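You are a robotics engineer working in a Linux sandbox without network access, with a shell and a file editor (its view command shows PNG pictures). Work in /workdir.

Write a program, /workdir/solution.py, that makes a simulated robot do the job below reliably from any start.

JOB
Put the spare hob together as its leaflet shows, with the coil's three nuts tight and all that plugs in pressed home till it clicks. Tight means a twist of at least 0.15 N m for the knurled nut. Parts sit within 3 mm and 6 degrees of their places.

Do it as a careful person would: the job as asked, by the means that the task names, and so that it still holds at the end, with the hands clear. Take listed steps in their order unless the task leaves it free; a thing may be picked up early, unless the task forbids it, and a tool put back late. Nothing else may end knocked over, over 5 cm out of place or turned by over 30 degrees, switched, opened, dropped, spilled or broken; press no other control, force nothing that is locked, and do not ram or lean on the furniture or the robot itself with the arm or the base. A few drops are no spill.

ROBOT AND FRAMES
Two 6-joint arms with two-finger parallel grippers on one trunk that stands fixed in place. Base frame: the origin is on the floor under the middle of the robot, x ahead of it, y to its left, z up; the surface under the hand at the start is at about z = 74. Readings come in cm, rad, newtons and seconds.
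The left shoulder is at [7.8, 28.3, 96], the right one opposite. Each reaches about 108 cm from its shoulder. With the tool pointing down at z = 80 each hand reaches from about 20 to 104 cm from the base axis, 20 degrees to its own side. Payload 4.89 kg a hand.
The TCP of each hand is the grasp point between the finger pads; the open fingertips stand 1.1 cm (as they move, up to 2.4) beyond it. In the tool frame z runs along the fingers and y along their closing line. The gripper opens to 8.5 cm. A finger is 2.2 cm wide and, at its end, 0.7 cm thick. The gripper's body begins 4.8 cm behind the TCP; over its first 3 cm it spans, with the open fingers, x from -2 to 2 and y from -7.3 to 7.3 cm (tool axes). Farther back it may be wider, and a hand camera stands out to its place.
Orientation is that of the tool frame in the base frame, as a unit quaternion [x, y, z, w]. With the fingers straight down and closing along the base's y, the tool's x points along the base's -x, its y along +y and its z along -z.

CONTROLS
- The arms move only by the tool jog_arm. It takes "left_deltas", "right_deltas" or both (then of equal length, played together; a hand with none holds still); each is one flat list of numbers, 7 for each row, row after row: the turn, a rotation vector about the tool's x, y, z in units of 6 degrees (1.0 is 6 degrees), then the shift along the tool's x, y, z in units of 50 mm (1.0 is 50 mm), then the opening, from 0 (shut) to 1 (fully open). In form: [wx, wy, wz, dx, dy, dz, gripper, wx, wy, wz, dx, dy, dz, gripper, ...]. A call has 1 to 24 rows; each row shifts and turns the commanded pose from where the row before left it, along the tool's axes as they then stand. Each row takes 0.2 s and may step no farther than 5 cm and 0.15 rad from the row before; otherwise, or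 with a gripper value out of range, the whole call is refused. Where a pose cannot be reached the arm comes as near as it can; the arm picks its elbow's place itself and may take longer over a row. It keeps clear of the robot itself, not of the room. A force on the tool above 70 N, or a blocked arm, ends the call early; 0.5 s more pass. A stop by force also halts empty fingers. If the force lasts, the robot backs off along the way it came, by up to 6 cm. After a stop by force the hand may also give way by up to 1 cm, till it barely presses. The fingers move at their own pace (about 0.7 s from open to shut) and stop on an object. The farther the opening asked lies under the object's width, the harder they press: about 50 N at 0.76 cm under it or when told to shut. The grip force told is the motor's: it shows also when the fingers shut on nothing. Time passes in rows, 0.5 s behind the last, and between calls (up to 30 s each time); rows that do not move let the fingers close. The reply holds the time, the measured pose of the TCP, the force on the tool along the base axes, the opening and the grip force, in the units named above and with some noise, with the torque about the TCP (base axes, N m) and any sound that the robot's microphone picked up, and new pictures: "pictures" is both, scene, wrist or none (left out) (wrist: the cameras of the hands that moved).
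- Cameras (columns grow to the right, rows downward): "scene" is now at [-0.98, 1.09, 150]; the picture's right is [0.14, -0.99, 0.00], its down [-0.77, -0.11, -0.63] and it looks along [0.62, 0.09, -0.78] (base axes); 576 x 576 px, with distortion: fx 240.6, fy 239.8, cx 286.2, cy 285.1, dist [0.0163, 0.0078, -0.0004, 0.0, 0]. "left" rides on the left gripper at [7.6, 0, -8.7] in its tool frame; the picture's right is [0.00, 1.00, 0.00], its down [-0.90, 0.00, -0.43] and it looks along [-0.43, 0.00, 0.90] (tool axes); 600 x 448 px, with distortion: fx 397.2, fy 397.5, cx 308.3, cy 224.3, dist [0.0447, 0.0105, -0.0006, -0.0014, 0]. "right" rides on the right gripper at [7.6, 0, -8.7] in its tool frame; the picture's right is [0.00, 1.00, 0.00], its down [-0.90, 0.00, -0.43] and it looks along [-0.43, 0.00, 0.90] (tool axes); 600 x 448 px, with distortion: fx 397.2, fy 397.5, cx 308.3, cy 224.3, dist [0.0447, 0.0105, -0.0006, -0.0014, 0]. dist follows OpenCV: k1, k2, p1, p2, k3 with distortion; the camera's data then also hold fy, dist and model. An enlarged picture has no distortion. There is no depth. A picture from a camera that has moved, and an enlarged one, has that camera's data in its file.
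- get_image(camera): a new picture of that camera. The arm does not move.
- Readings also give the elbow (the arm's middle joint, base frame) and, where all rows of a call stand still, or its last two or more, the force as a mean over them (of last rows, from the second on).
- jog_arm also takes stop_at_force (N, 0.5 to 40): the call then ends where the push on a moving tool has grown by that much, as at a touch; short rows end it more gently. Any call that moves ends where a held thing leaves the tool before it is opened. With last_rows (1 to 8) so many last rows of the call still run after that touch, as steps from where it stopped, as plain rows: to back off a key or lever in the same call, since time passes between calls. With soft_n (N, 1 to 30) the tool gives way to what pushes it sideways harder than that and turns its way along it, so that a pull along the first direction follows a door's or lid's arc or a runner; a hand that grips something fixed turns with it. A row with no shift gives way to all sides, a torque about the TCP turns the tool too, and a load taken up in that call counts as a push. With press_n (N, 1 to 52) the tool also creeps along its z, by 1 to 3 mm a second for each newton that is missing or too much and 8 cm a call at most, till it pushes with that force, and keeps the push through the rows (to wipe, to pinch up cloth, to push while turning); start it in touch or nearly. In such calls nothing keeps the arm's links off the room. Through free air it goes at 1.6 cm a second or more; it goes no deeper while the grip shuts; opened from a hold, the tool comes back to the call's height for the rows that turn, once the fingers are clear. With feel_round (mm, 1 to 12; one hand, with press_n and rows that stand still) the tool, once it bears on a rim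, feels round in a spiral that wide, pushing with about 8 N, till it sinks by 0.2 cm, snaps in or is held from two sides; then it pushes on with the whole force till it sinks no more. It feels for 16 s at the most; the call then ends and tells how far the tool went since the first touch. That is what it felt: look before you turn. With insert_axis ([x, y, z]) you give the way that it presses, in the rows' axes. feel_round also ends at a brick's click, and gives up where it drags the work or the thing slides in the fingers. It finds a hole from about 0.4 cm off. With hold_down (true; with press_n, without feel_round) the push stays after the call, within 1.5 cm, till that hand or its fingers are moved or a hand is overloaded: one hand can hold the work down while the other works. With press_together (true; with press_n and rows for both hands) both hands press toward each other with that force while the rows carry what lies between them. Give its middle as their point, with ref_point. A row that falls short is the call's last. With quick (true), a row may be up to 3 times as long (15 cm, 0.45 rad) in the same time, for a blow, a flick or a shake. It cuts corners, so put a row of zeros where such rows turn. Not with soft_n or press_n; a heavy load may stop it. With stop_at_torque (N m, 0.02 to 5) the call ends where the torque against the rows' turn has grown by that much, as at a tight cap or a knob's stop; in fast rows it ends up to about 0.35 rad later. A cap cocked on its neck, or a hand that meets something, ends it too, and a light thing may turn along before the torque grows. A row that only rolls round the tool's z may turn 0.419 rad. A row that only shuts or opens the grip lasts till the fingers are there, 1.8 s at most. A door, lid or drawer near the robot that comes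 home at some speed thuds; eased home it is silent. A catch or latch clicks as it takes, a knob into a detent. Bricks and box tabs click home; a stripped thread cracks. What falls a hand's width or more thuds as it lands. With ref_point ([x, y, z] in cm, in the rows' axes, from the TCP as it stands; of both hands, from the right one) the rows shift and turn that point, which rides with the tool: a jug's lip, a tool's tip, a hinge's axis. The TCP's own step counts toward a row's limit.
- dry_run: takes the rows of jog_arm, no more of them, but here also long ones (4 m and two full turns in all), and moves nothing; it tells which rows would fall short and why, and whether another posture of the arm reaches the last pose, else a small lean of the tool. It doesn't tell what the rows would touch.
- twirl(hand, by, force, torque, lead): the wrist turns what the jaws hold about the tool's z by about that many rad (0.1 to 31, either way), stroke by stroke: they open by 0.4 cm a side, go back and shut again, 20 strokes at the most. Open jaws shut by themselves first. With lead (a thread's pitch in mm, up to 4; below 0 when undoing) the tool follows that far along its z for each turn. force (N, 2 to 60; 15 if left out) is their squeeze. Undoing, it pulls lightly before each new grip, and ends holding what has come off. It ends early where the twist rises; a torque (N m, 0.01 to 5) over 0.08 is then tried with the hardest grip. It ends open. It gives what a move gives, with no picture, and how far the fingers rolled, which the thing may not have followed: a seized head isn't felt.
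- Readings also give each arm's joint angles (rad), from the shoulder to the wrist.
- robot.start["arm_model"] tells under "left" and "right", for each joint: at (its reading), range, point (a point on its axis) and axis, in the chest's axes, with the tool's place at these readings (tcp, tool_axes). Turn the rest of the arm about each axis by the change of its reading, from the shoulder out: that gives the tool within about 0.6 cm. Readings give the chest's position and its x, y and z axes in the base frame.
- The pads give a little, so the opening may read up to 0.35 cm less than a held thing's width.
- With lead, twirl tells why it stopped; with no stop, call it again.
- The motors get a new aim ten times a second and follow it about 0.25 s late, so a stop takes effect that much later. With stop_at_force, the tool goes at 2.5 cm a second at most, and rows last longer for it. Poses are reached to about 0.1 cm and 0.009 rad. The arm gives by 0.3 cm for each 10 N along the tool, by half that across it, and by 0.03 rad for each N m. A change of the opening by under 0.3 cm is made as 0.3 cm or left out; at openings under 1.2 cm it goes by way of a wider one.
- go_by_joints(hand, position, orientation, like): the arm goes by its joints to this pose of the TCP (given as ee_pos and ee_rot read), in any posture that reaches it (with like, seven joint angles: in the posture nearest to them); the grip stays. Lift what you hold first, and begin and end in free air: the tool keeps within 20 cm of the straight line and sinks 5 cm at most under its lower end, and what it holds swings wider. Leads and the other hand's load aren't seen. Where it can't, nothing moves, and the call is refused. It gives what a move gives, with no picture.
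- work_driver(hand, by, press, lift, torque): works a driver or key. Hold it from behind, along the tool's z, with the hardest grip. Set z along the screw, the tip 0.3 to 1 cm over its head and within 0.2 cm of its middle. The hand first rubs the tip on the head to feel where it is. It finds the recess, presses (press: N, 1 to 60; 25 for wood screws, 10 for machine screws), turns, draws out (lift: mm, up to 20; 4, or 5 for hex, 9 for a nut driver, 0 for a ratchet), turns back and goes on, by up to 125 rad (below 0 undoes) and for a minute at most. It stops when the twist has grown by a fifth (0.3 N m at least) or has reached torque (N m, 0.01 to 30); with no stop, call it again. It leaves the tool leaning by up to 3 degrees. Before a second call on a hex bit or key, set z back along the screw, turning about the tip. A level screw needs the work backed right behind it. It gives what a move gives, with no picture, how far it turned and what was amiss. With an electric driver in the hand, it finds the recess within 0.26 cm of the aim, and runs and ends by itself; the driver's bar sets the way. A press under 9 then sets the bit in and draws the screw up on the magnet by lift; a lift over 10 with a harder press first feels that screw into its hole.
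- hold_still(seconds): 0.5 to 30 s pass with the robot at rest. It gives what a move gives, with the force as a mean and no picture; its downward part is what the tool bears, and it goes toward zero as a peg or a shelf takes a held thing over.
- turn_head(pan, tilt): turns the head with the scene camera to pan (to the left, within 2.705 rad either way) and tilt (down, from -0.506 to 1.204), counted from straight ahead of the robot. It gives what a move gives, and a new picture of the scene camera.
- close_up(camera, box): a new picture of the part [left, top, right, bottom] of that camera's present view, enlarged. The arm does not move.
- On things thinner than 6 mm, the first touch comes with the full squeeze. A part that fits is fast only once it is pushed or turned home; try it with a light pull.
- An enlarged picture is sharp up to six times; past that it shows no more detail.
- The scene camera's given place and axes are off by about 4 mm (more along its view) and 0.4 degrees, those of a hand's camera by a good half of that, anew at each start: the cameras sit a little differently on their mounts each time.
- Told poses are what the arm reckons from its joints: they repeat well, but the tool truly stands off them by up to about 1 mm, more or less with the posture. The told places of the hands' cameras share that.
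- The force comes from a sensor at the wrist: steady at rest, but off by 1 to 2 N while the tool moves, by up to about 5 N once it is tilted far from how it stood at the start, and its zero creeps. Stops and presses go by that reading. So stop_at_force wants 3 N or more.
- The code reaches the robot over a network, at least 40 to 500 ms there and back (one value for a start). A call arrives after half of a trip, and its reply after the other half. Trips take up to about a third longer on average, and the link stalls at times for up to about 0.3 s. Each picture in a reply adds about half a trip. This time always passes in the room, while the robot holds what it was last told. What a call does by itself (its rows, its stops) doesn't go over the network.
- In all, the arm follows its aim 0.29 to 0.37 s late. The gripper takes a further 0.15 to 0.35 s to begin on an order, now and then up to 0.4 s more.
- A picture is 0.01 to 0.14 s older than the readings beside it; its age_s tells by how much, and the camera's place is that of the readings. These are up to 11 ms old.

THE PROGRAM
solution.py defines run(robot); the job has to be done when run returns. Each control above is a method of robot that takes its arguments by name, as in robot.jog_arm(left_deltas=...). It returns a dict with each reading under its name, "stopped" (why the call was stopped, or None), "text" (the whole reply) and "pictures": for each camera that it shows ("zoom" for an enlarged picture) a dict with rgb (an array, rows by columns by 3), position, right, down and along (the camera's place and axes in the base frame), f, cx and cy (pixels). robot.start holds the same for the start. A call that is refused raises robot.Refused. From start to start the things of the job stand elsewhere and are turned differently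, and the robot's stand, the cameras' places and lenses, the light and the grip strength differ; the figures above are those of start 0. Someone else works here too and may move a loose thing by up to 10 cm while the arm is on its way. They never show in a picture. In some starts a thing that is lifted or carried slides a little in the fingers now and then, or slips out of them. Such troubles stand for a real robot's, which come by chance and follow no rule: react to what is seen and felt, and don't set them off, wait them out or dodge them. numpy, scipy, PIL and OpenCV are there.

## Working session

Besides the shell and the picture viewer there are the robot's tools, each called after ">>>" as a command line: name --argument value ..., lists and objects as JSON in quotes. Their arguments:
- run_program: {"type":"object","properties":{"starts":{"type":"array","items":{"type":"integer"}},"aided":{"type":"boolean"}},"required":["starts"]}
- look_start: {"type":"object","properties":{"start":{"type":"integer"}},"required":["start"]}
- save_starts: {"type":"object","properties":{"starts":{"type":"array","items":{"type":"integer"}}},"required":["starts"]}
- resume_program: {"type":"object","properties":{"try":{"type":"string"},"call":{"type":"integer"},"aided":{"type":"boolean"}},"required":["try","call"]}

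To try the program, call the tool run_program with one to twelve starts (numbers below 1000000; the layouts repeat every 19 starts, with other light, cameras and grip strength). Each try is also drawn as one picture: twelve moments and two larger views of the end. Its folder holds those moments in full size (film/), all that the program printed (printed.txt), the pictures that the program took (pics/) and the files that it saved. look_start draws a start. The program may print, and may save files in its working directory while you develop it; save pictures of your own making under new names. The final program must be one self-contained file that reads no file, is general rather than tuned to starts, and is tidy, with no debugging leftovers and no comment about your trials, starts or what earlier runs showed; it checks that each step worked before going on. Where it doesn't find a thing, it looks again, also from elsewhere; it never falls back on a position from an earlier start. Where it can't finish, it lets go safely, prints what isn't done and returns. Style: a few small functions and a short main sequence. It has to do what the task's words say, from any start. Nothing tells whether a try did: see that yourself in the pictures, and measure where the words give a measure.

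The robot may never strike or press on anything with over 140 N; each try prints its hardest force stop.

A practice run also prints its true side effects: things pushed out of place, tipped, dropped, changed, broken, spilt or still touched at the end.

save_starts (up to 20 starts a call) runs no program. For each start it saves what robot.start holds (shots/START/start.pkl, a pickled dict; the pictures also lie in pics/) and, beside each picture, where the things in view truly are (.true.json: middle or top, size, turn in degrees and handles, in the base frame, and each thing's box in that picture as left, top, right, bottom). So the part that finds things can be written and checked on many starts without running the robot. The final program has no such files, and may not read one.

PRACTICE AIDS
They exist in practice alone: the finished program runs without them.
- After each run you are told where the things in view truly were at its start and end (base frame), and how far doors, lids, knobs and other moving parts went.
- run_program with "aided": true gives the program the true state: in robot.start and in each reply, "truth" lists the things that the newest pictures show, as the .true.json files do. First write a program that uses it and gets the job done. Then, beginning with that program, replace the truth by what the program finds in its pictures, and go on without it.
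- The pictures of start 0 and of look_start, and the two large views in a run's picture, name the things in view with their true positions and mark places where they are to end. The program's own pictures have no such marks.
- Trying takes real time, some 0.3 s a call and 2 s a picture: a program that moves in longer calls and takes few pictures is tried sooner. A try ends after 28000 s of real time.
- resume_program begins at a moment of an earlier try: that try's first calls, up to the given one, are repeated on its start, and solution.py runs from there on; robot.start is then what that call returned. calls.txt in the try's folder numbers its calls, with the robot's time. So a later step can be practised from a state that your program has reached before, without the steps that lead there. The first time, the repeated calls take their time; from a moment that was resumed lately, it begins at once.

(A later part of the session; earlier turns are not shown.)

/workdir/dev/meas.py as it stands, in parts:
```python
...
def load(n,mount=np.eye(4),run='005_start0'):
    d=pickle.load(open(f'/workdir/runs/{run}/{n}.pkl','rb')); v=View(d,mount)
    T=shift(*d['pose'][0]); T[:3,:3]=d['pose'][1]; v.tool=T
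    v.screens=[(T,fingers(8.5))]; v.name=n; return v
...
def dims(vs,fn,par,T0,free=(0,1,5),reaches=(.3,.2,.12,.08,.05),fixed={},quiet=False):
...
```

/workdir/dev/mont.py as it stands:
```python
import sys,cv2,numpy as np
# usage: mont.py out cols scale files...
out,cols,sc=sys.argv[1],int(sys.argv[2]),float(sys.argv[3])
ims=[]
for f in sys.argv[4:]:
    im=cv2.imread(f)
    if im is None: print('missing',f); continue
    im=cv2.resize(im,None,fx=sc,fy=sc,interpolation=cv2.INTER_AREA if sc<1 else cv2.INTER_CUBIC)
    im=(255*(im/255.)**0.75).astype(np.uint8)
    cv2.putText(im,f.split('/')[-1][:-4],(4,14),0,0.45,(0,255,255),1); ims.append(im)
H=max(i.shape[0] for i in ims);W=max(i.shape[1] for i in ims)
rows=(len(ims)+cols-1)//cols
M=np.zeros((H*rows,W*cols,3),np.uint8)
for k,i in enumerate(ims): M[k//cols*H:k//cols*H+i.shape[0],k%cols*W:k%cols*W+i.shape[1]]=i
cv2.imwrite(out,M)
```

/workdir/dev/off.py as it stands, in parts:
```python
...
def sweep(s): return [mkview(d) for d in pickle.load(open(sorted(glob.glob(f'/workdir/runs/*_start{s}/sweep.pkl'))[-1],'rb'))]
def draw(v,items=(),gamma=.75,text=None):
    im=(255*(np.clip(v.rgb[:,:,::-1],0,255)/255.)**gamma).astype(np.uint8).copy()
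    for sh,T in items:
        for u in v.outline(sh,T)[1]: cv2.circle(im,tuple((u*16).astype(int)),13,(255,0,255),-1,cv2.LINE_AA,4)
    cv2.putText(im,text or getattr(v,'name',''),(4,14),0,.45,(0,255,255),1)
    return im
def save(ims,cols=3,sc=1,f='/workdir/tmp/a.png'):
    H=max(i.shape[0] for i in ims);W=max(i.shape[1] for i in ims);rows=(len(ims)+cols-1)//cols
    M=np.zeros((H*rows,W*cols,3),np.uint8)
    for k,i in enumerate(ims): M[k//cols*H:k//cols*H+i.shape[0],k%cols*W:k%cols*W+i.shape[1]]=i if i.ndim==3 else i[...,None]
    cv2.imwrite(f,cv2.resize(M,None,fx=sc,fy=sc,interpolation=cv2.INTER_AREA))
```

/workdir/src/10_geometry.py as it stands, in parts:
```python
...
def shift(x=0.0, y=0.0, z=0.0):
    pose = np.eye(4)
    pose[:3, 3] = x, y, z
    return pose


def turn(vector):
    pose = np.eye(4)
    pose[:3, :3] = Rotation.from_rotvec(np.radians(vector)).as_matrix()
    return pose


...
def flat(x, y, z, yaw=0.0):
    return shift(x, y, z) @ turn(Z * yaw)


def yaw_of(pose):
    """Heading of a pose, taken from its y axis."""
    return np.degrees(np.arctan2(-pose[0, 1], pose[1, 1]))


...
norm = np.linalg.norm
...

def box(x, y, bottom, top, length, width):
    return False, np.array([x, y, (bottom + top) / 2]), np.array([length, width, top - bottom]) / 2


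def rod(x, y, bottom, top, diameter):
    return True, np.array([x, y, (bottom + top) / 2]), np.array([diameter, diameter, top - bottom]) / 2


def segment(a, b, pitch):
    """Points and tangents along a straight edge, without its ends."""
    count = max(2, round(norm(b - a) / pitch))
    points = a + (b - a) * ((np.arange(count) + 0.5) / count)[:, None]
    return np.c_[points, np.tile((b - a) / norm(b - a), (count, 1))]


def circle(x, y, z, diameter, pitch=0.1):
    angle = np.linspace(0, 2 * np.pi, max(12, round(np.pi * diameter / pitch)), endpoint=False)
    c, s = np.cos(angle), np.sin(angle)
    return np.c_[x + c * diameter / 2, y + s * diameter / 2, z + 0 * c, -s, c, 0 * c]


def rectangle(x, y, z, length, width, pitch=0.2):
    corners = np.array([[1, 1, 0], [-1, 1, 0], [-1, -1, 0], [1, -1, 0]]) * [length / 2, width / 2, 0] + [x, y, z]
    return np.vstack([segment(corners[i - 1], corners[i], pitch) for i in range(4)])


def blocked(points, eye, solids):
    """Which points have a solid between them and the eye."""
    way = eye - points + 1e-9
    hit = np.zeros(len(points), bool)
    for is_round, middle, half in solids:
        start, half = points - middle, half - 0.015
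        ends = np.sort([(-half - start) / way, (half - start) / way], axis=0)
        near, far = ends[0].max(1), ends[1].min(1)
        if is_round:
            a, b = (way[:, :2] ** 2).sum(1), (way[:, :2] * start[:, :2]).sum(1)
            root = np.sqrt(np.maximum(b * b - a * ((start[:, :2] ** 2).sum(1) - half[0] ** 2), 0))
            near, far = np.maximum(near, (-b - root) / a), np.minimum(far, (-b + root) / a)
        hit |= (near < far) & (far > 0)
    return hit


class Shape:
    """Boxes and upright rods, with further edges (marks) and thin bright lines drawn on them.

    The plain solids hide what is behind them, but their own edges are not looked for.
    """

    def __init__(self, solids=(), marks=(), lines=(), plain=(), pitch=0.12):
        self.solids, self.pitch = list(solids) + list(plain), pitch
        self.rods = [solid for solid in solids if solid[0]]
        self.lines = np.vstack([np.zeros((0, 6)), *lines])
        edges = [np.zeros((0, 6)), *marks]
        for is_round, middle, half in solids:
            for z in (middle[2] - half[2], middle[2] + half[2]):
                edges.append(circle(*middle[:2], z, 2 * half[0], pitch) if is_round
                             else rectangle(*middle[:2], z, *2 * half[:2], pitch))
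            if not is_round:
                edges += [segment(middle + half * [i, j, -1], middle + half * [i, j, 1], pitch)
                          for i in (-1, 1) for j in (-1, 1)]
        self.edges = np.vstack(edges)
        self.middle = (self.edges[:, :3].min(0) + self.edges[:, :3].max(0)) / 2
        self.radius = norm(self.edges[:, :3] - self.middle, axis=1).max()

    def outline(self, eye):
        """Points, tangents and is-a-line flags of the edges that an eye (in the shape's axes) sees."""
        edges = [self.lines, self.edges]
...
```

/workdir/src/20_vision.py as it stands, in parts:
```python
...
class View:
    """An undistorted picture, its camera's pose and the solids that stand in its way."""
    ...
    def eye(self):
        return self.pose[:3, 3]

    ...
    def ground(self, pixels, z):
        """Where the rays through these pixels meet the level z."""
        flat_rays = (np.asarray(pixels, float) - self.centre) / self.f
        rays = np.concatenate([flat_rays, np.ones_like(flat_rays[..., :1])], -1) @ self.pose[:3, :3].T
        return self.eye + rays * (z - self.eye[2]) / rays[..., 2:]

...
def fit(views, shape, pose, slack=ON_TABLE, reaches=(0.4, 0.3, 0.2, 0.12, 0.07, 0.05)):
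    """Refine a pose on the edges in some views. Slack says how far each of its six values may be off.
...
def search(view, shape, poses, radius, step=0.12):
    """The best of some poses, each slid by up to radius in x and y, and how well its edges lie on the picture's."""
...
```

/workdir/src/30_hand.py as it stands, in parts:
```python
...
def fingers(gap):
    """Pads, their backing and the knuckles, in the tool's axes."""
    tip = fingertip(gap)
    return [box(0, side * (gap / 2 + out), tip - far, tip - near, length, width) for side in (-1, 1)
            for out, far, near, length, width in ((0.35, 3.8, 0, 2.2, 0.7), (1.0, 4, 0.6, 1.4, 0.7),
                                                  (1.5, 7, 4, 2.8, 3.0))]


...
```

```bash
cd /workdir && cat > tmp/m1.py <<'E'
exec(open('/workdir/dev/off.py').read())
def bare(view):
    tones=view.tones(1.4)
    slope=np.sqrt(sum(g**2 for g in np.gradient(tones,axis=(0,1))).sum(2))
    smooth=cv2.morphologyEx((slope<0.016).astype(np.uint8),cv2.MORPH_OPEN,np.ones((5,5)))
    n,lab=cv2.connectedComponents(smooth,connectivity=4)
    worth=np.bincount(lab.ravel(),(view.rgb.min(2)**2).ravel())[1:]
    return lab==worth.argmax()+1,slope
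ims=[]
for s,ks in((9,(0,1,2,3,8,9,10)),(5,(2,8,9,10)),(7,(2,8,9,10)),(1,(1,3,8,9,10))):
    vs=[v for v in sweep(s) if v.name=='sw']
    for k in ks:
        v=vs[k]; m,sl=bare(v); im=draw(v,text=f'{s} {k} {np.median(sl[m]):.4f}'); im[m]=im[m]*[1,.6,.6]; ims.append(im)
save(ims,5,.64)
E
python3 tmp/m1.py
```

```text
(no output)
```

View /workdir/tmp/a.png

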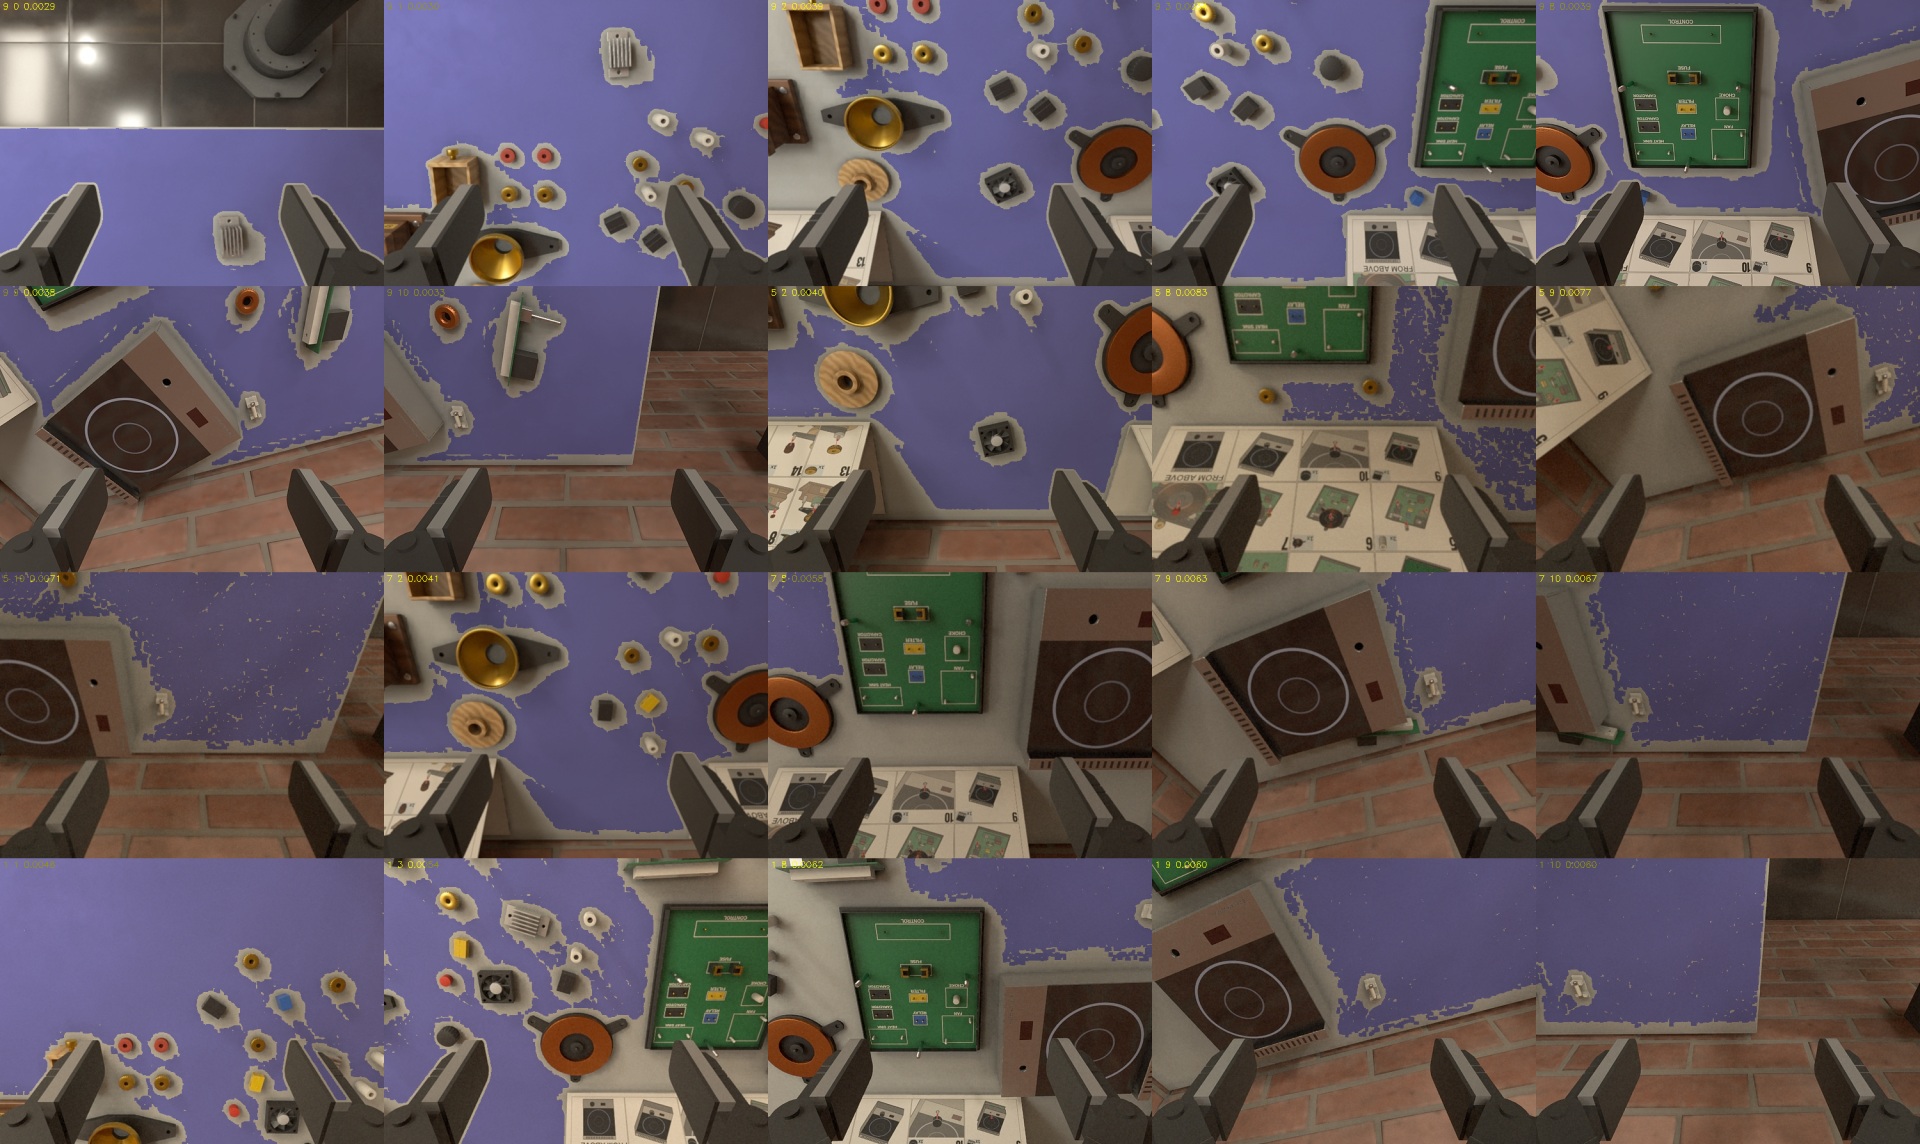

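```bash
cd /workdir && cat > tmp/m1.py <<'E'
exec(open('/workdir/dev/off.py').read())
def bare(view):
    tones=view.tones(1.4)
    slope=np.sqrt(sum(g**2 for g in np.gradient(tones,axis=(0,1))).sum(2))
    smooth=cv2.morphologyEx((slope<0.04).astype(np.uint8),cv2.MORPH_OPEN,np.ones((5,5)))
    n,lab=cv2.connectedComponents(smooth,connectivity=4)
    worth=np.bincount(lab.ravel(),(view.rgb.min(2)**2).ravel()); worth[0]=0
    ref=np.median(view.rgb[lab==worth.argmax()],0)
    rel=np.log((cv2.GaussianBlur(view.rgb,(0,0),2)+2)/(ref+2))
    hue=norm(rel-rel.mean(2,keepdims=True),axis=2)
    ok=(hue<.09)&(rel.mean(2)>-.6)
    n,lab2=cv2.connectedComponents((smooth&ok).astype(np.uint8),connectivity=4)
    area=np.bincount(lab2.ravel()); area[0]=0
    return (area>2500)[lab2],ref
ims=[]
for s,ks in((9,(0,1,2,3,8,9,10)),(5,(2,8,9,10)),(7,(2,8,9,10)),(1,(1,3,8,9,10))):
    vs=[v for v in sweep(s) if v.name=='sw']
    for k in ks:
        v=vs[k]; m,sl=bare(v); im=draw(v,text=f'{s} {k} {sl}'); im[m]=im[m]*[1,.6,.6]; ims.append(im)
save(ims,5,.64)
E
python3 tmp/m1.py
```

```text
(no output)
```

View /workdir/tmp/a.png

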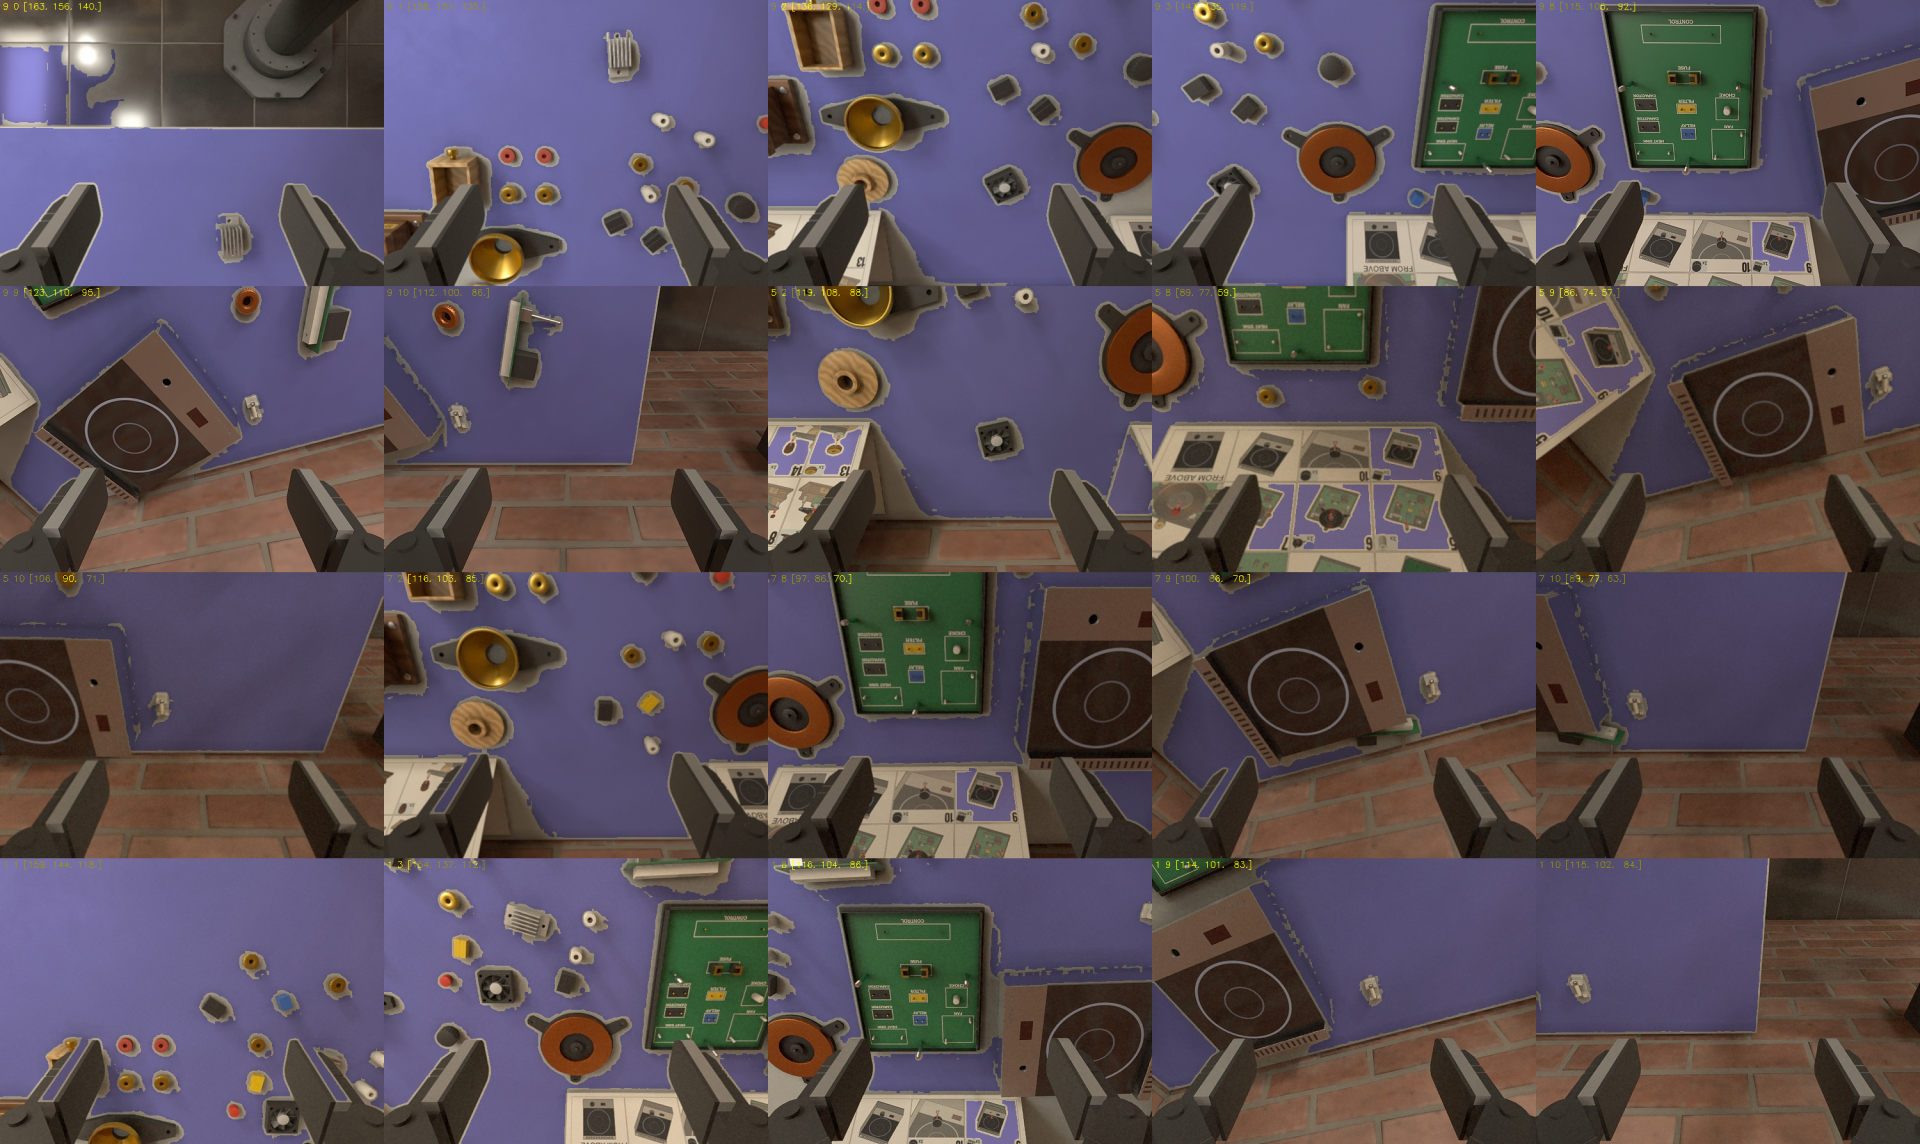

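```bash
cd /workdir && python3 - <<'E'
exec(open('/workdir/dev/off.py').read())
vs=[v for v in sweep(5) if v.name=='sw']; v=vs[9]
c=v.ground([186,134],74); print(c)
p=v.ground([0,280],74); r=p-v.eye; q=v.eye+r*(c[1]-v.eye[1])/r[1]; print(q, np.degrees(np.arctan2(q[0]-c[0],q[2]-c[2])))
d=pickle.load(open('shots/0/start.pkl','rb'))['pictures']['scene']; v=View(d)
c=v.ground([329,233],74); p=v.ground([335,166],74); r=p-v.eye; print(c, v.eye+r*(c[1]-v.eye[1])/r[1])
E
R=runs/005_start0; python3 dev/mont.py tmp/a.png 4 0.8 $R/ctl_0.png $R/ctl_3.png $R/fuse_1.png $R/fuse_2.png $R/cover_0.png $R/ridge_0.png $R/fan_1.png $R/spacer_1.png runs/003_start0/cap_z.png runs/003_start0/cap_z2.png $R/far_1.png $R/boss_1.png
```

```text
[88.466 34.754 74.   ]
[98.054 34.754 91.774] 28.344096188369246
[96.092 -6.425 74.   ] [134.445  -6.425  89.298]
```

View /workdir/tmp/a.png

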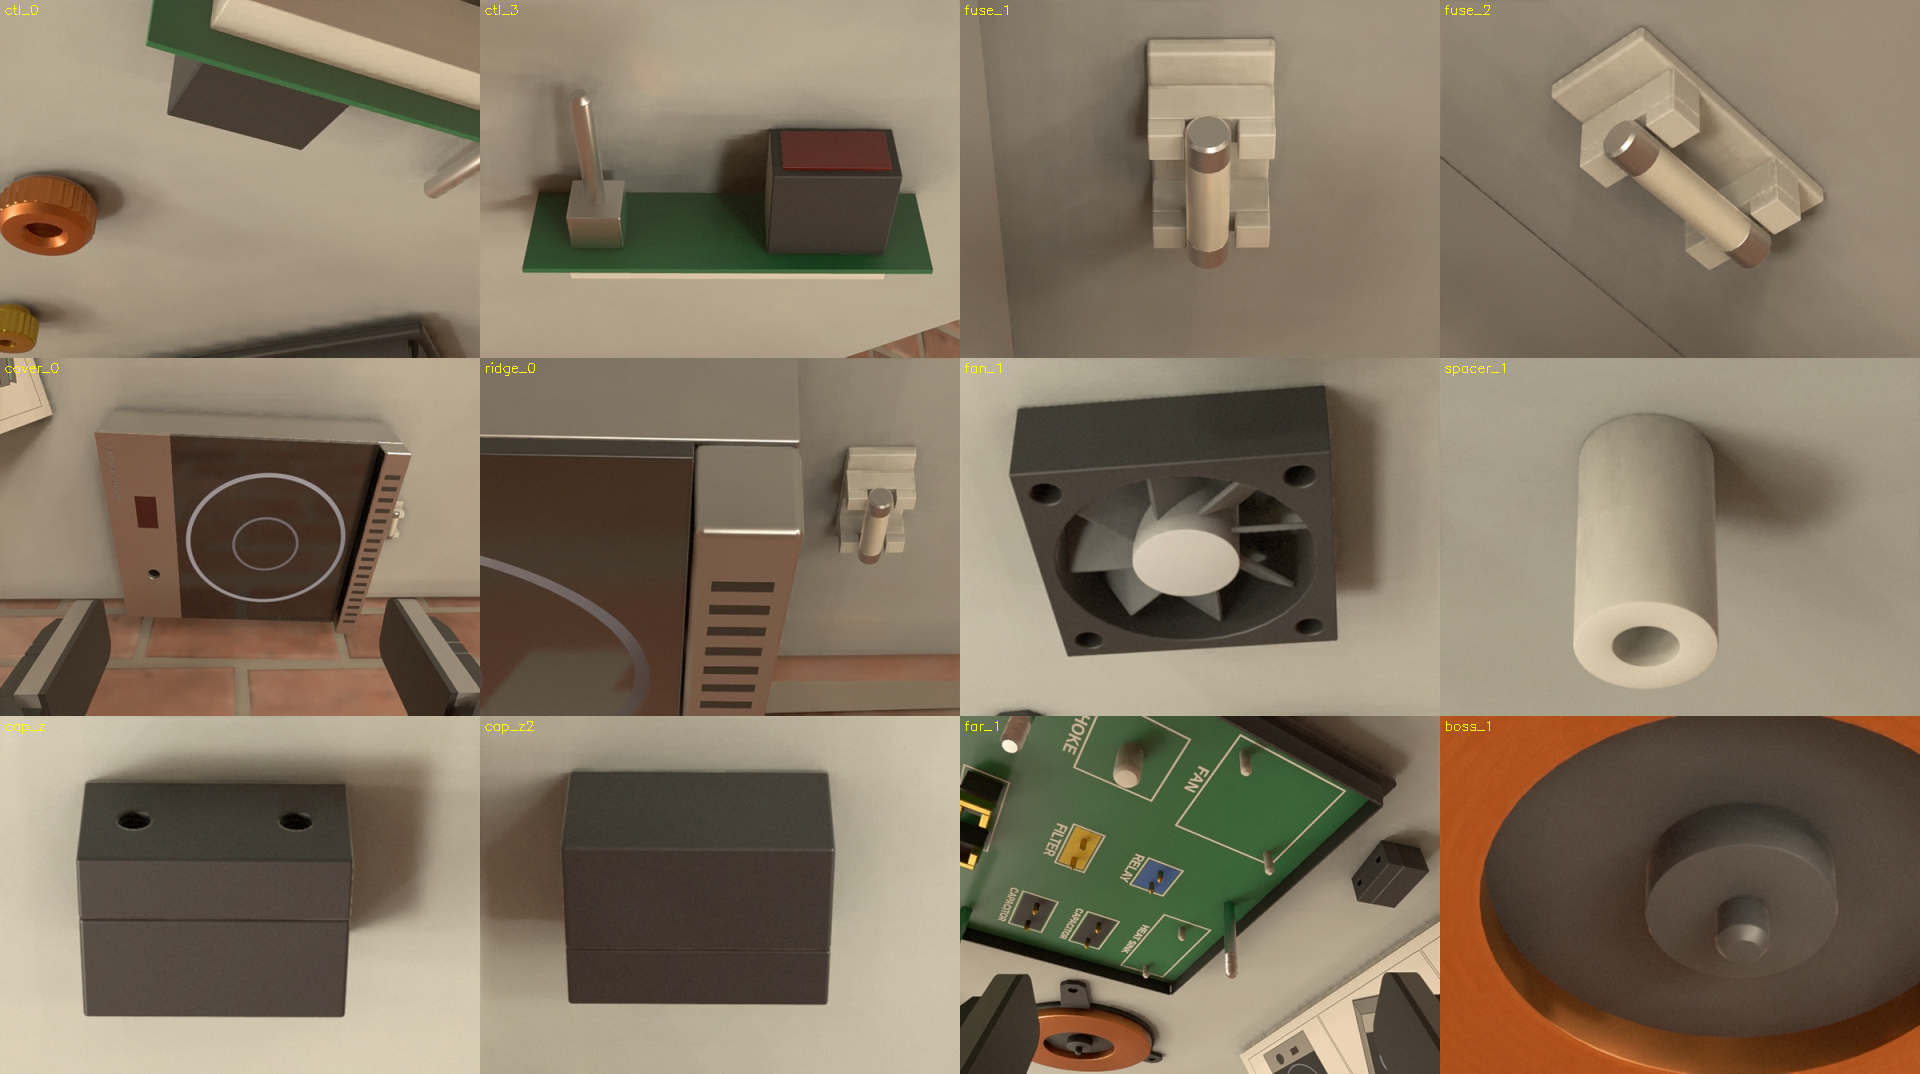

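```bash
cd /workdir && python3 - <<'E'
p='/workdir/src/10_geometry.py'; s=open(p).read()
a=s.index('def box('); b=s.index('def segment(')
s=s[:a]+'''def box(x, y, bottom, top, length, width):
    """A solid: the axis it is round about (none), its middle and its half sizes."""
    return None, np.array([x, y, (bottom + top) / 2]), np.array([length, width, top - bottom]) / 2


def rod(x, y, bottom, top, diameter):
    return 2, np.array([x, y, (bottom + top) / 2]), np.array([diameter, diameter, top - bottom]) / 2


def lying_rod(x, z, length, diameter):
    return 0, np.array([x, 0, z]), np.array([length, diameter, diameter]) / 2


def ends_of(solid, pitch):
    """Points and tangents round both end faces of a solid."""
    axis, middle, half = solid
    roll = 0 if axis is None else axis + 1
    a, b, c = np.roll(half, -roll)
    rims = np.vstack([rectangle(0, 0, z, 2 * a, 2 * b, pitch) if axis is None else circle(0, 0, z, 2 * a, pitch)
                      for z in (-c, c)])
    return np.c_[np.roll(rims[:, :3], roll, 1) + middle, np.roll(rims[:, 3:], roll, 1)]


'''+s[b:]
a=s.index('def blocked(')
s=s[:a]+'''def blocked(points, eye, solids):
    """Which points have a solid between them and the eye."""
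    way = eye - points + 1e-9
    hit = np.zeros(len(points), bool)
    for axis, middle, half in solids:
        start, half = points - middle, half - 0.015
        one, other = (-half - start) / way, (half - start) / way
        near, far = np.minimum(one, other).max(1), np.maximum(one, other).min(1)
        if axis is not None:
            cross = 1 - np.eye(3)[axis]
            a, b, c = way ** 2 @ cross, (way * start) @ cross, start ** 2 @ cross - half[axis - 1] ** 2
            root = np.sqrt(np.maximum(b * b - a * c, 0))
            near, far = np.maximum(near, (-b - root) / a), np.minimum(far, (-b + root) / a)
        hit |= (near < far) & (far > 0)
    return hit


class Shape:
    """Boxes and rods, with further edges (marks) and thin bright lines drawn on them.

    The plain solids hide what is behind them, but their own edges are not looked for.
    """

    def __init__(self, solids=(), marks=(), lines=(), plain=(), pitch=0.12):
        self.solids, self.pitch = list(solids) + list(plain), pitch
        self.rods = [solid for solid in solids if solid[0] is not None]
        self.lines = np.vstack([np.zeros((0, 6)), *lines])
        uprights = [segment(middle + half * [i, j, -1], middle + half * [i, j, 1], pitch)
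                    for axis, middle, half in solids if axis is None for i in (-1, 1) for j in (-1, 1)]
        self.edges = np.vstack([*marks, *(ends_of(solid, pitch) for solid in solids), *uprights])
        self.middle = (self.edges[:, :3].min(0) + self.edges[:, :3].max(0)) / 2
        self.radius = norm(self.edges[:, :3] - self.middle, axis=1).max()

    def outline(self, eye):
        """Points, tangents and is-a-line flags of the edges that an eye (in the shape's axes) sees."""
        edges = [self.lines, self.edges]
        for axis, middle, half in self.rods:
            along, radius = np.eye(3)[axis], half[axis - 1]
            away = (eye - middle) * (1 - along)
            share = radius / max(norm(away), 1e-6)
            for side in (-1, 1) if share < 0.8 else ():
                rim = middle + share * (share * away + side * np.sqrt(1 - share ** 2) * np.cross(along, away))
                edges.append(segment(rim - half * along, rim + half * along, self.pitch))
        edges = np.vstack(edges)
        seen = ~blocked(edges[:, :3], eye, self.solids)
        return edges[seen, :3], edges[seen, 3:], (np.arange(len(edges)) < len(self.lines))[seen]
'''
open(p,'w').write(s)
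E
cat > src/35_kinds.py <<'E'


# ---------------------------------------------------------------- the hob's parts

def plug(length, width, height, spacing):
    """A block with two pin holes in its underside."""
    return Shape([box(0, 0, 0, height, length, width)], [circle(side * spacing / 2, 0, 0, 0.35) for side in (-1, 1)])


def on_side(height, depth, angle=90):
    """The pose of a part that has tipped over about its x axis, with its middle at this height."""
    return shift(z=height) @ turn(X * angle) @ shift(z=-depth)


class Kind:
    """A sort of part. Its axes stand in the middle of its underside, with x along its length.

    colours: those of the patches that give it away in a picture, and size: how wide such a patch is.
    period: the turn about z after which it looks the same (0 for a round part).
    rests: the ways it may lie on the table, upright first.
    """

    def __init__(self, name, shape, colours=(), size=(0, 0), period=0, rests=()):
        self.name, self.shape, self.colours, self.size, self.period = name, shape, colours, size, period
        self.rests = [np.eye(4), *rests]


POSTS = [(8.3, 0), (-3.8, 7.5), (-3.8, -7.5)]
FRAMES = [(-10.19, 0, 2.15, 10.34), (-0.6, -6, 1.845, 3.243), (2.9, -6, 1.845, 3.243), (0, 0, 1.447, 2.842),
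          (0, 6, 3.36, 3.36), (4, 0, 1.838, 2.217), (7.19, -5.6, 2.943, 6.134), (5.8, 6.2, 5.155, 5.155),
          (-4.59, 0, 1.73, 4.54)]
BOARD = 1.15

BASE = Kind("base", Shape(
    [rod(x, y, BOARD, BOARD + 4.25, 0.6) for x, y in POSTS],
    [rectangle(-1.6, 0, 0.5, 23.8, 20, 0.4)],
    [rectangle(x, y, BOARD, length, width) for x, y, length, width in FRAMES],
    [box(-1.6, 0, 0, 0.5, 23.8, 20), box(-1.6, 0, 0, BOARD, 22.5, 18.8), rod(0, 6, BOARD, BOARD + 1.7, 0.9),
     *(box(-4.59, side * 1.475, BOARD, BOARD + 1.565, 1.33, 1.14) for side in (-1, 1)),
     *(box(-1.6 + side * 11.11, 0, 0, BOARD + 0.76, 0.28, 18.8) for side in (-1, 1)),
     *(box(-1.6, side * 9.26, 0, BOARD + 0.76, 22.5, 0.28) for side in (-1, 1))], 0.3), period=360)
CHOKE = Kind("choke", Shape(
    [rod(0, 0, 0.3, 1.15, 3.0)], [circle(0, 0, 1.4, 2.55), circle(0, 0, 1.4, 1.5)], plain=[rod(0, 0, 0, 1.39, 2.5)]),
    ["warm"], (2.3, 4.5))
SINK = Kind("heat sink", Shape(
    [box(0, 0, 0, 0.5, 6, 2.8), *(box(0, y, 0.5, 2.4, 3.5, 0.17) for y in np.linspace(-1.315, 1.315, 6))],
    [circle(side * 2.4, 0, 0.5, 0.5) for side in (-1, 1)], pitch=0.2), ["pale"], (4, 9), 180)
FAN = Kind("fan", Shape(
    [box(0, 0, 0, 1.5, 5, 5)], [circle(0, 0, 1.5, 4.4), circle(0, 0, 1.5, 1.8),
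                                *(circle(x, y, 1.5, 0.5) for x in (-2, 2) for y in (-2, 2))]), ["dark"], (4.5, 9), 90)
FILTER = Kind("filter", plug(2.6, 1.2, 1.7, 1.4), ["warm"], (2, 4.5), 180, [on_side(0.6, 0.85)])
RELAY = Kind("relay", plug(2.0, 1.6, 1.8, 1.0), ["blue"], (1.5, 4.5), 180)
CAPACITOR = Kind("capacitor", plug(3.0, 1.6, 2.2, 1.8), ["dark"], (2.5, 5.5), 180, [on_side(0.8, 1.1)])
CONTROL = Kind("control board", Shape(
    [box(0, 0, 0, 1.2, 10, 1.8), box(0, 0, 1.2, 1.4, 12.4, 3.15), box(-3, 0, 1.4, 4.8, 3.55, 1.95),
     box(4, 0, 1.4, 2.77, 1.6, 1.6), rod(4, 0, 2.77, 6.8, 0.55)], pitch=0.2),
    ["dark"], (2.5, 7), 360, [on_side(1.2, 3.45, 100), on_side(1.2, 3.45, -100)])
FUSE = Kind("fuse", Shape([lying_rod(0, 0.32, 3.2, 0.64)], [ends_of(lying_rod(0, 0.32, 2.14, 0.64), 0.08)], pitch=0.08),
            ["pale"], (2.5, 5), 180)
CRADLE = Kind("cradle", Shape(
    [box(0, 0, 0, 0.2, 4.4, 1.8), lying_rod(0, 1.2, 3.2, 0.64),
     *(box(x, y, 0.2, 1.2, 0.6, 0.53) for x in (-1.2, 1.2) for y in (-0.635, 0.635))],
    plain=[box(x, 0, 0.2, 0.88, 0.6, 1.78) for x in (-1.2, 1.2)]), ["pale"], (2.5, 7), 180)
SPACER = Kind("spacer", Shape([rod(0, 0, 0, 2.8, 1.6)], [circle(0, 0, z, 0.73) for z in (0, 2.8)]), ["pale"], (1.2, 5))
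COIL = Kind("coil", Shape(
    [rod(0, 0, 0.45, 1.15, 2.2), rod(0, 0, 1.15, 1.65, 0.55)],
    [circle(0, 0, 1.1, 6.0, 0.3), circle(0, 0, 1.1, 11.7, 0.4),
     *(circle(x - 0.8, y, 0.41, 0.7, 0.05) for x, y in POSTS)],
    plain=[rod(0, 0, 0, 0.45, 12.2), *(rod(x - 0.8, y, 0, 0.4, 2.2) for x, y in POSTS)]), period=360)
NUT = Kind("nut", Shape(
    [rod(0, 0, 0.45, 1.33, 2.14)], [circle(0, 0, 1.4, 0.64, 0.06)], plain=[rod(0, 0, 0, 1.39, 1.3)]),
    ["warm"], (1.5, 3.5))
RED_CAP = Kind("red cap", Shape([rod(0, 0, 0, 1.12, 1.68)]), ["red"], (1.2, 3))
COVER = Kind("cover", Shape(
    [box(10.9, 0, 5.85, 7.3, 2, 20)],
    [rectangle(0, 0, 5.85, 23.8, 20, 0.5), segment(np.array([-6.18, -10, 5.85]), np.array([-6.18, 10, 5.85]), 0.5),
     circle(-8.6, -4, 5.85, 1.1, 0.2), rectangle(-8.6, 3, 5.85, 1.8, 3.2, 0.3),
     *(circle(1.8, 0, 5.85, diameter, 0.5) for diameter in (13.61, 14.49))],
    plain=[box(0, 0, 0, 5.85, 23.8, 20)], pitch=0.5), period=360)
KNOB = Kind("knob", Shape([rod(0, 0, 0, 1.8, 3.14)]), ["dark"], (2.5, 5.5))

SMALL = [CHOKE, SINK, FAN, FILTER, RELAY, CAPACITOR, CONTROL, CRADLE, SPACER, NUT, RED_CAP, KNOB]
LARGE = [BASE, COVER, COIL]
E
cat > tmp/k1.py <<'E'
exec(open('/workdir/dev/off.py').read())
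ML,MR,TB=pickle.load(open('tmp/mounts.pkl','rb'))
def load(n,mount,run='005_start0'):
    d=pickle.load(open(f'/workdir/runs/{run}/{n}.pkl','rb')); T=shift(*d['pose'][0]); T[:3,:3]=d['pose'][1]
    v=View(d,mount,[(T,fingers(8.5))]); v.name=n; return v
ims=[]
for k,n,m,x,y,rest in((BASE,'far_1',ML,74,13.5,0),(BASE,'cal_1',ML,74,13.5,0),(CHOKE,'choke_1',ML,47.6,14.1,0),(SINK,'sink_2',MR,92.6,-28.7,0),(FAN,'fan_1',MR,67.8,-12.7,0),(FILTER,'filt_1',MR,49.8,-30.4,1),(RELAY,'relay_1',MR,48.4,-26.1,0),(CONTROL,'ctl_3',ML,45.6,25.2,1),(CRADLE,'fuse_2',ML,60.8,47.8,0),(SPACER,'spacer_1',MR,50.2,-20.1,0),(COIL,'coil_1',MR,81.4,-9.8,0),(COIL,'coil_2',MR,81.4,-9.8,0),(NUT,'nut_1',ML,45.5,-8.3,0),(COVER,'cover_0',ML,75.9,46.7,0),(KNOB,'knob_1',MR,0,0,0),(RED_CAP,'red_1',MR,0,0,0)):
    v=load(n,m); z=74.17 if m is ML else 74
    if x==0: x,y,_=v.ground(v.size/2,74.8)
    t=time.time(); big=k.shape.radius
    per=360 if rest else k.period
    yaws=np.arange(0,per or 1,min(15,25/big))
    T,s=search(v,k.shape,[flat(x,y,z,a)@k.rests[rest] for a in yaws],1.5,max(.08,big/50)); t1=time.time()-t
    T2,s2=fit([v],k.shape,T,reaches=(.3,.2,.12,.07,.05))
    print(k.name,len(k.shape.edges),len(yaws),round(s,2),round(s2,2),T2[:3,3],round(yaw_of(T2),1),round(t1,2),round(time.time()-t-t1,2)); ims.append(draw(v,[(k.shape,T2)]))
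save(ims,4,.7)
E
python3 tmp/k1.py
```

```text
base 292 225 0.73 0.92 [73.714 13.177 74.17 ] -0.1 0.83 0.04
base 292 225 0.8 0.32 [73.81  13.506 74.17 ] 0.6 1.02 0.04
choke 285 1 0.87 0.79 [47.815 14.054 74.17 ] 6.0 0.02 0.03
heat sink 912 26 0.69 0.8 [ 92.543 -28.649  74.   ] 5.2 0.1 0.04
fan 643 13 0.88 0.91 [ 67.807 -12.727  74.   ] 5.9 0.05 0.04
filter 208 24 0.95 0.96 [ 49.095 -30.066  74.6  ] 62.2 0.04 0.03
relay 204 12 0.85 0.96 [ 48.389 -26.141  74.   ] 170.7 0.02 0.03
control board 876 98 0.85 0.9 [43.219 27.587 75.969] -135.3 0.28 0.03
cradle 522 18 0.74 0.84 [60.891 47.81  74.17 ] 90.0 0.06 0.03
spacer 130 1 0.86 0.94 [ 50.247 -20.173  74.   ] -0.3 0.02 0.03
coil 431 141 0.75 0.67 [81.406 -9.756 74.   ] -9.1 0.31 0.02
coil 431 141 0.75 0.62 [81.357 -9.715 74.   ] -9.1 0.32 0.02
nut 146 1 0.94 0.79 [45.603 -8.407 74.17 ] 4.7 0.02 0.03
cover 632 224 0.92 0.85 [76.059 46.649 74.17 ] 177.0 0.48 0.02
knob 164 1 0.92 0.83 [ 61.081 -13.584  74.   ] -2.1 0.02 0.02
red cap 88 1 0.97 0.92 [ 55.606 -12.454  74.   ] 0.3 0.01 0.03
```

View /workdir/tmp/a.png

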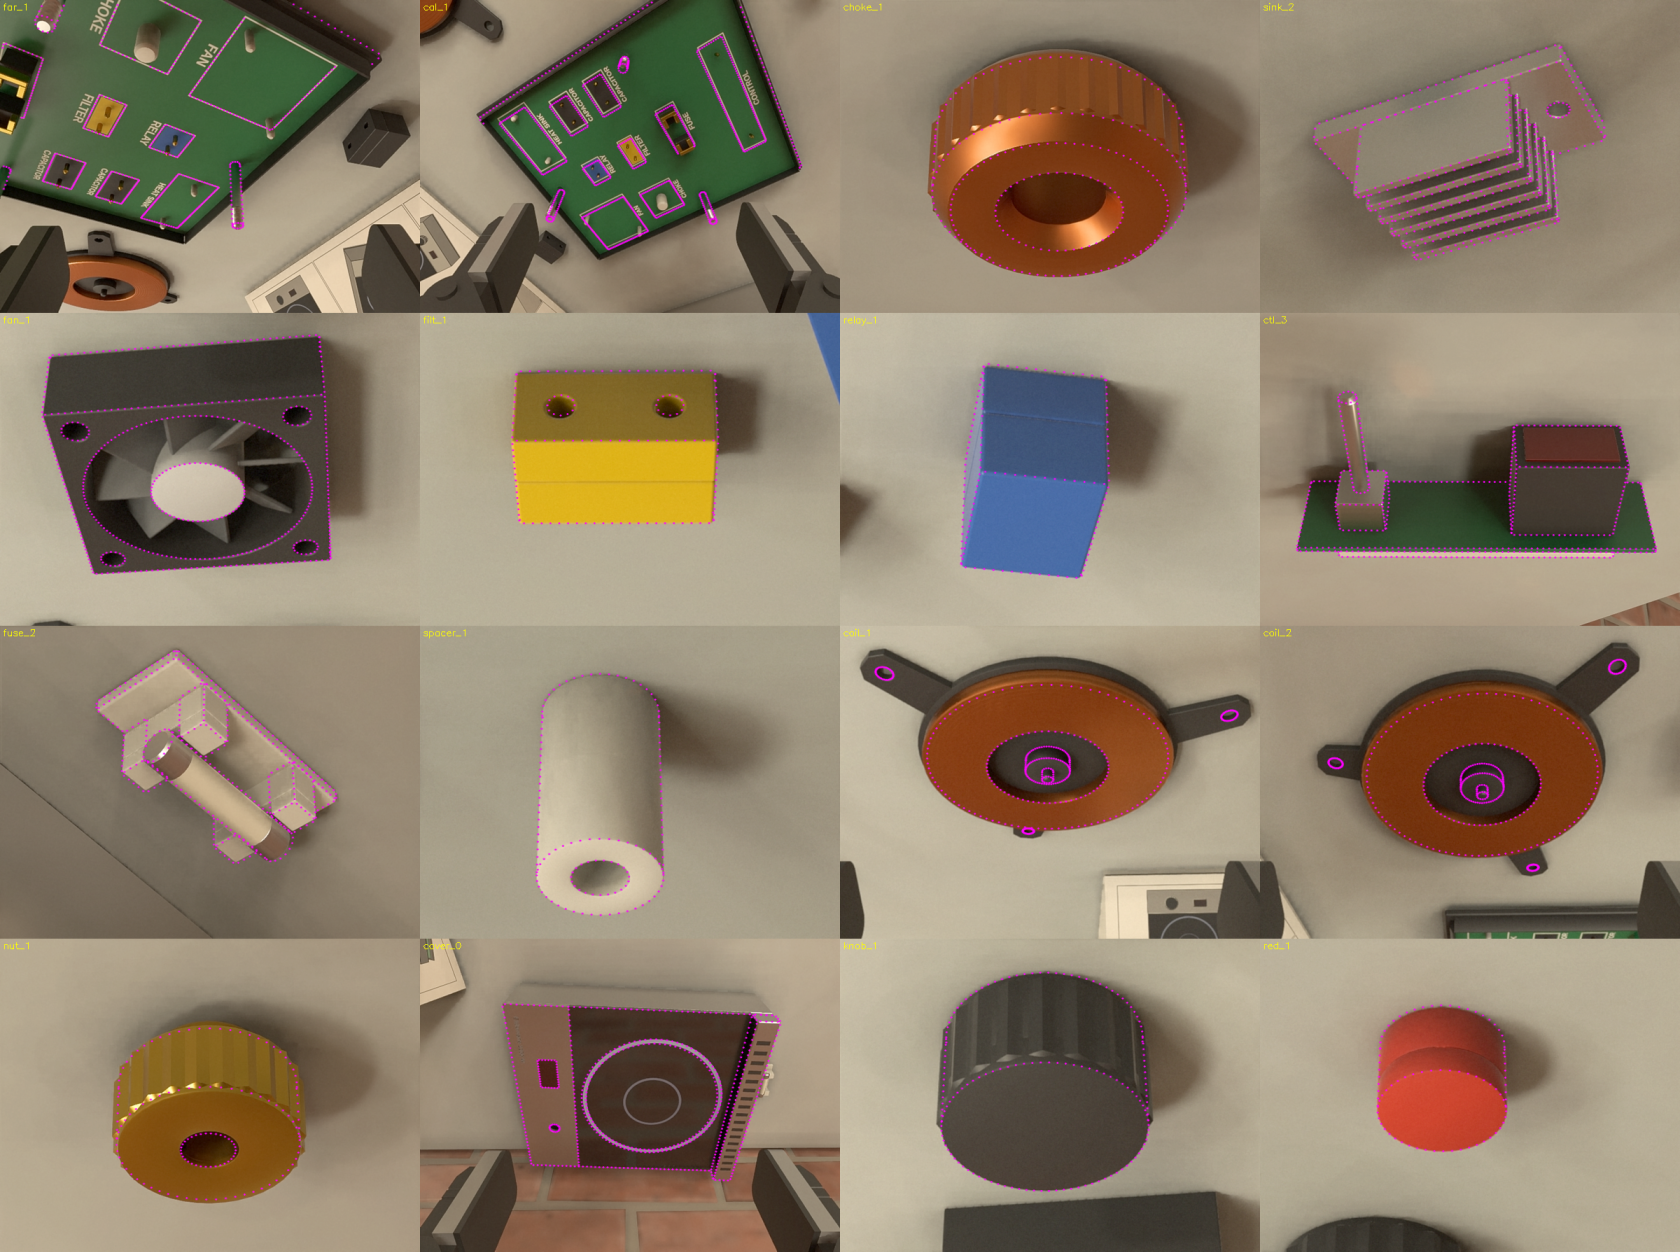

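```bash
cd /workdir && cat > tmp/k2.py <<'E'
exec(open('dev/meas.py').read())
ML,MR,TB=pickle.load(open('tmp/mounts.pkl','rb'))
POSTS = [(8.3, 0), (-3.8, 7.5), (-3.8, -7.5)]
def coil(w,e,t,Do,Di,h,D):
    m=[circle(0,0,h,Do,.3),circle(0,0,h,Di,.3)]
    for x,y in POSTS:
        c=np.array([x-.8,y,t]); r=norm(c[:2]); u=c*[1,1,0]/r; n=np.cross(Z,u)
        m+=[circle(*c,.7,.05),segment(c+u*e-n*.4,c+u*e+n*.4,.1)]+[segment(c+s*n*w/2+u*(6.3-r),c+s*n*w/2+u*.4,.1) for s in(-1,1)]
    return Shape([],m,plain=[rod(0,0,0,1.05,11.6)])
vs=[load(f'coil_{i}',MR) for i in(1,2,3)]
sh,T=dims(vs,coil,dict(w=1.9,e=1.0,t=.4,Do=11.7,Di=6,h=1.1,D=12.2),flat(81.38,-9.73,74,-9.1))
save([draw(v,[(sh,T)]) for v in vs],3,1)
E
python3 tmp/k2.py
```

```text
[81.36  -9.751 74.   ] [ 0.    0.   -9.11] {'w': 1.986, 'e': 0.868, 't': 0.445, 'Do': 12.169, 'Di': 5.951, 'h': 1.109, 'D': 12.2} score [0.8, 0.75, 0.85]
```

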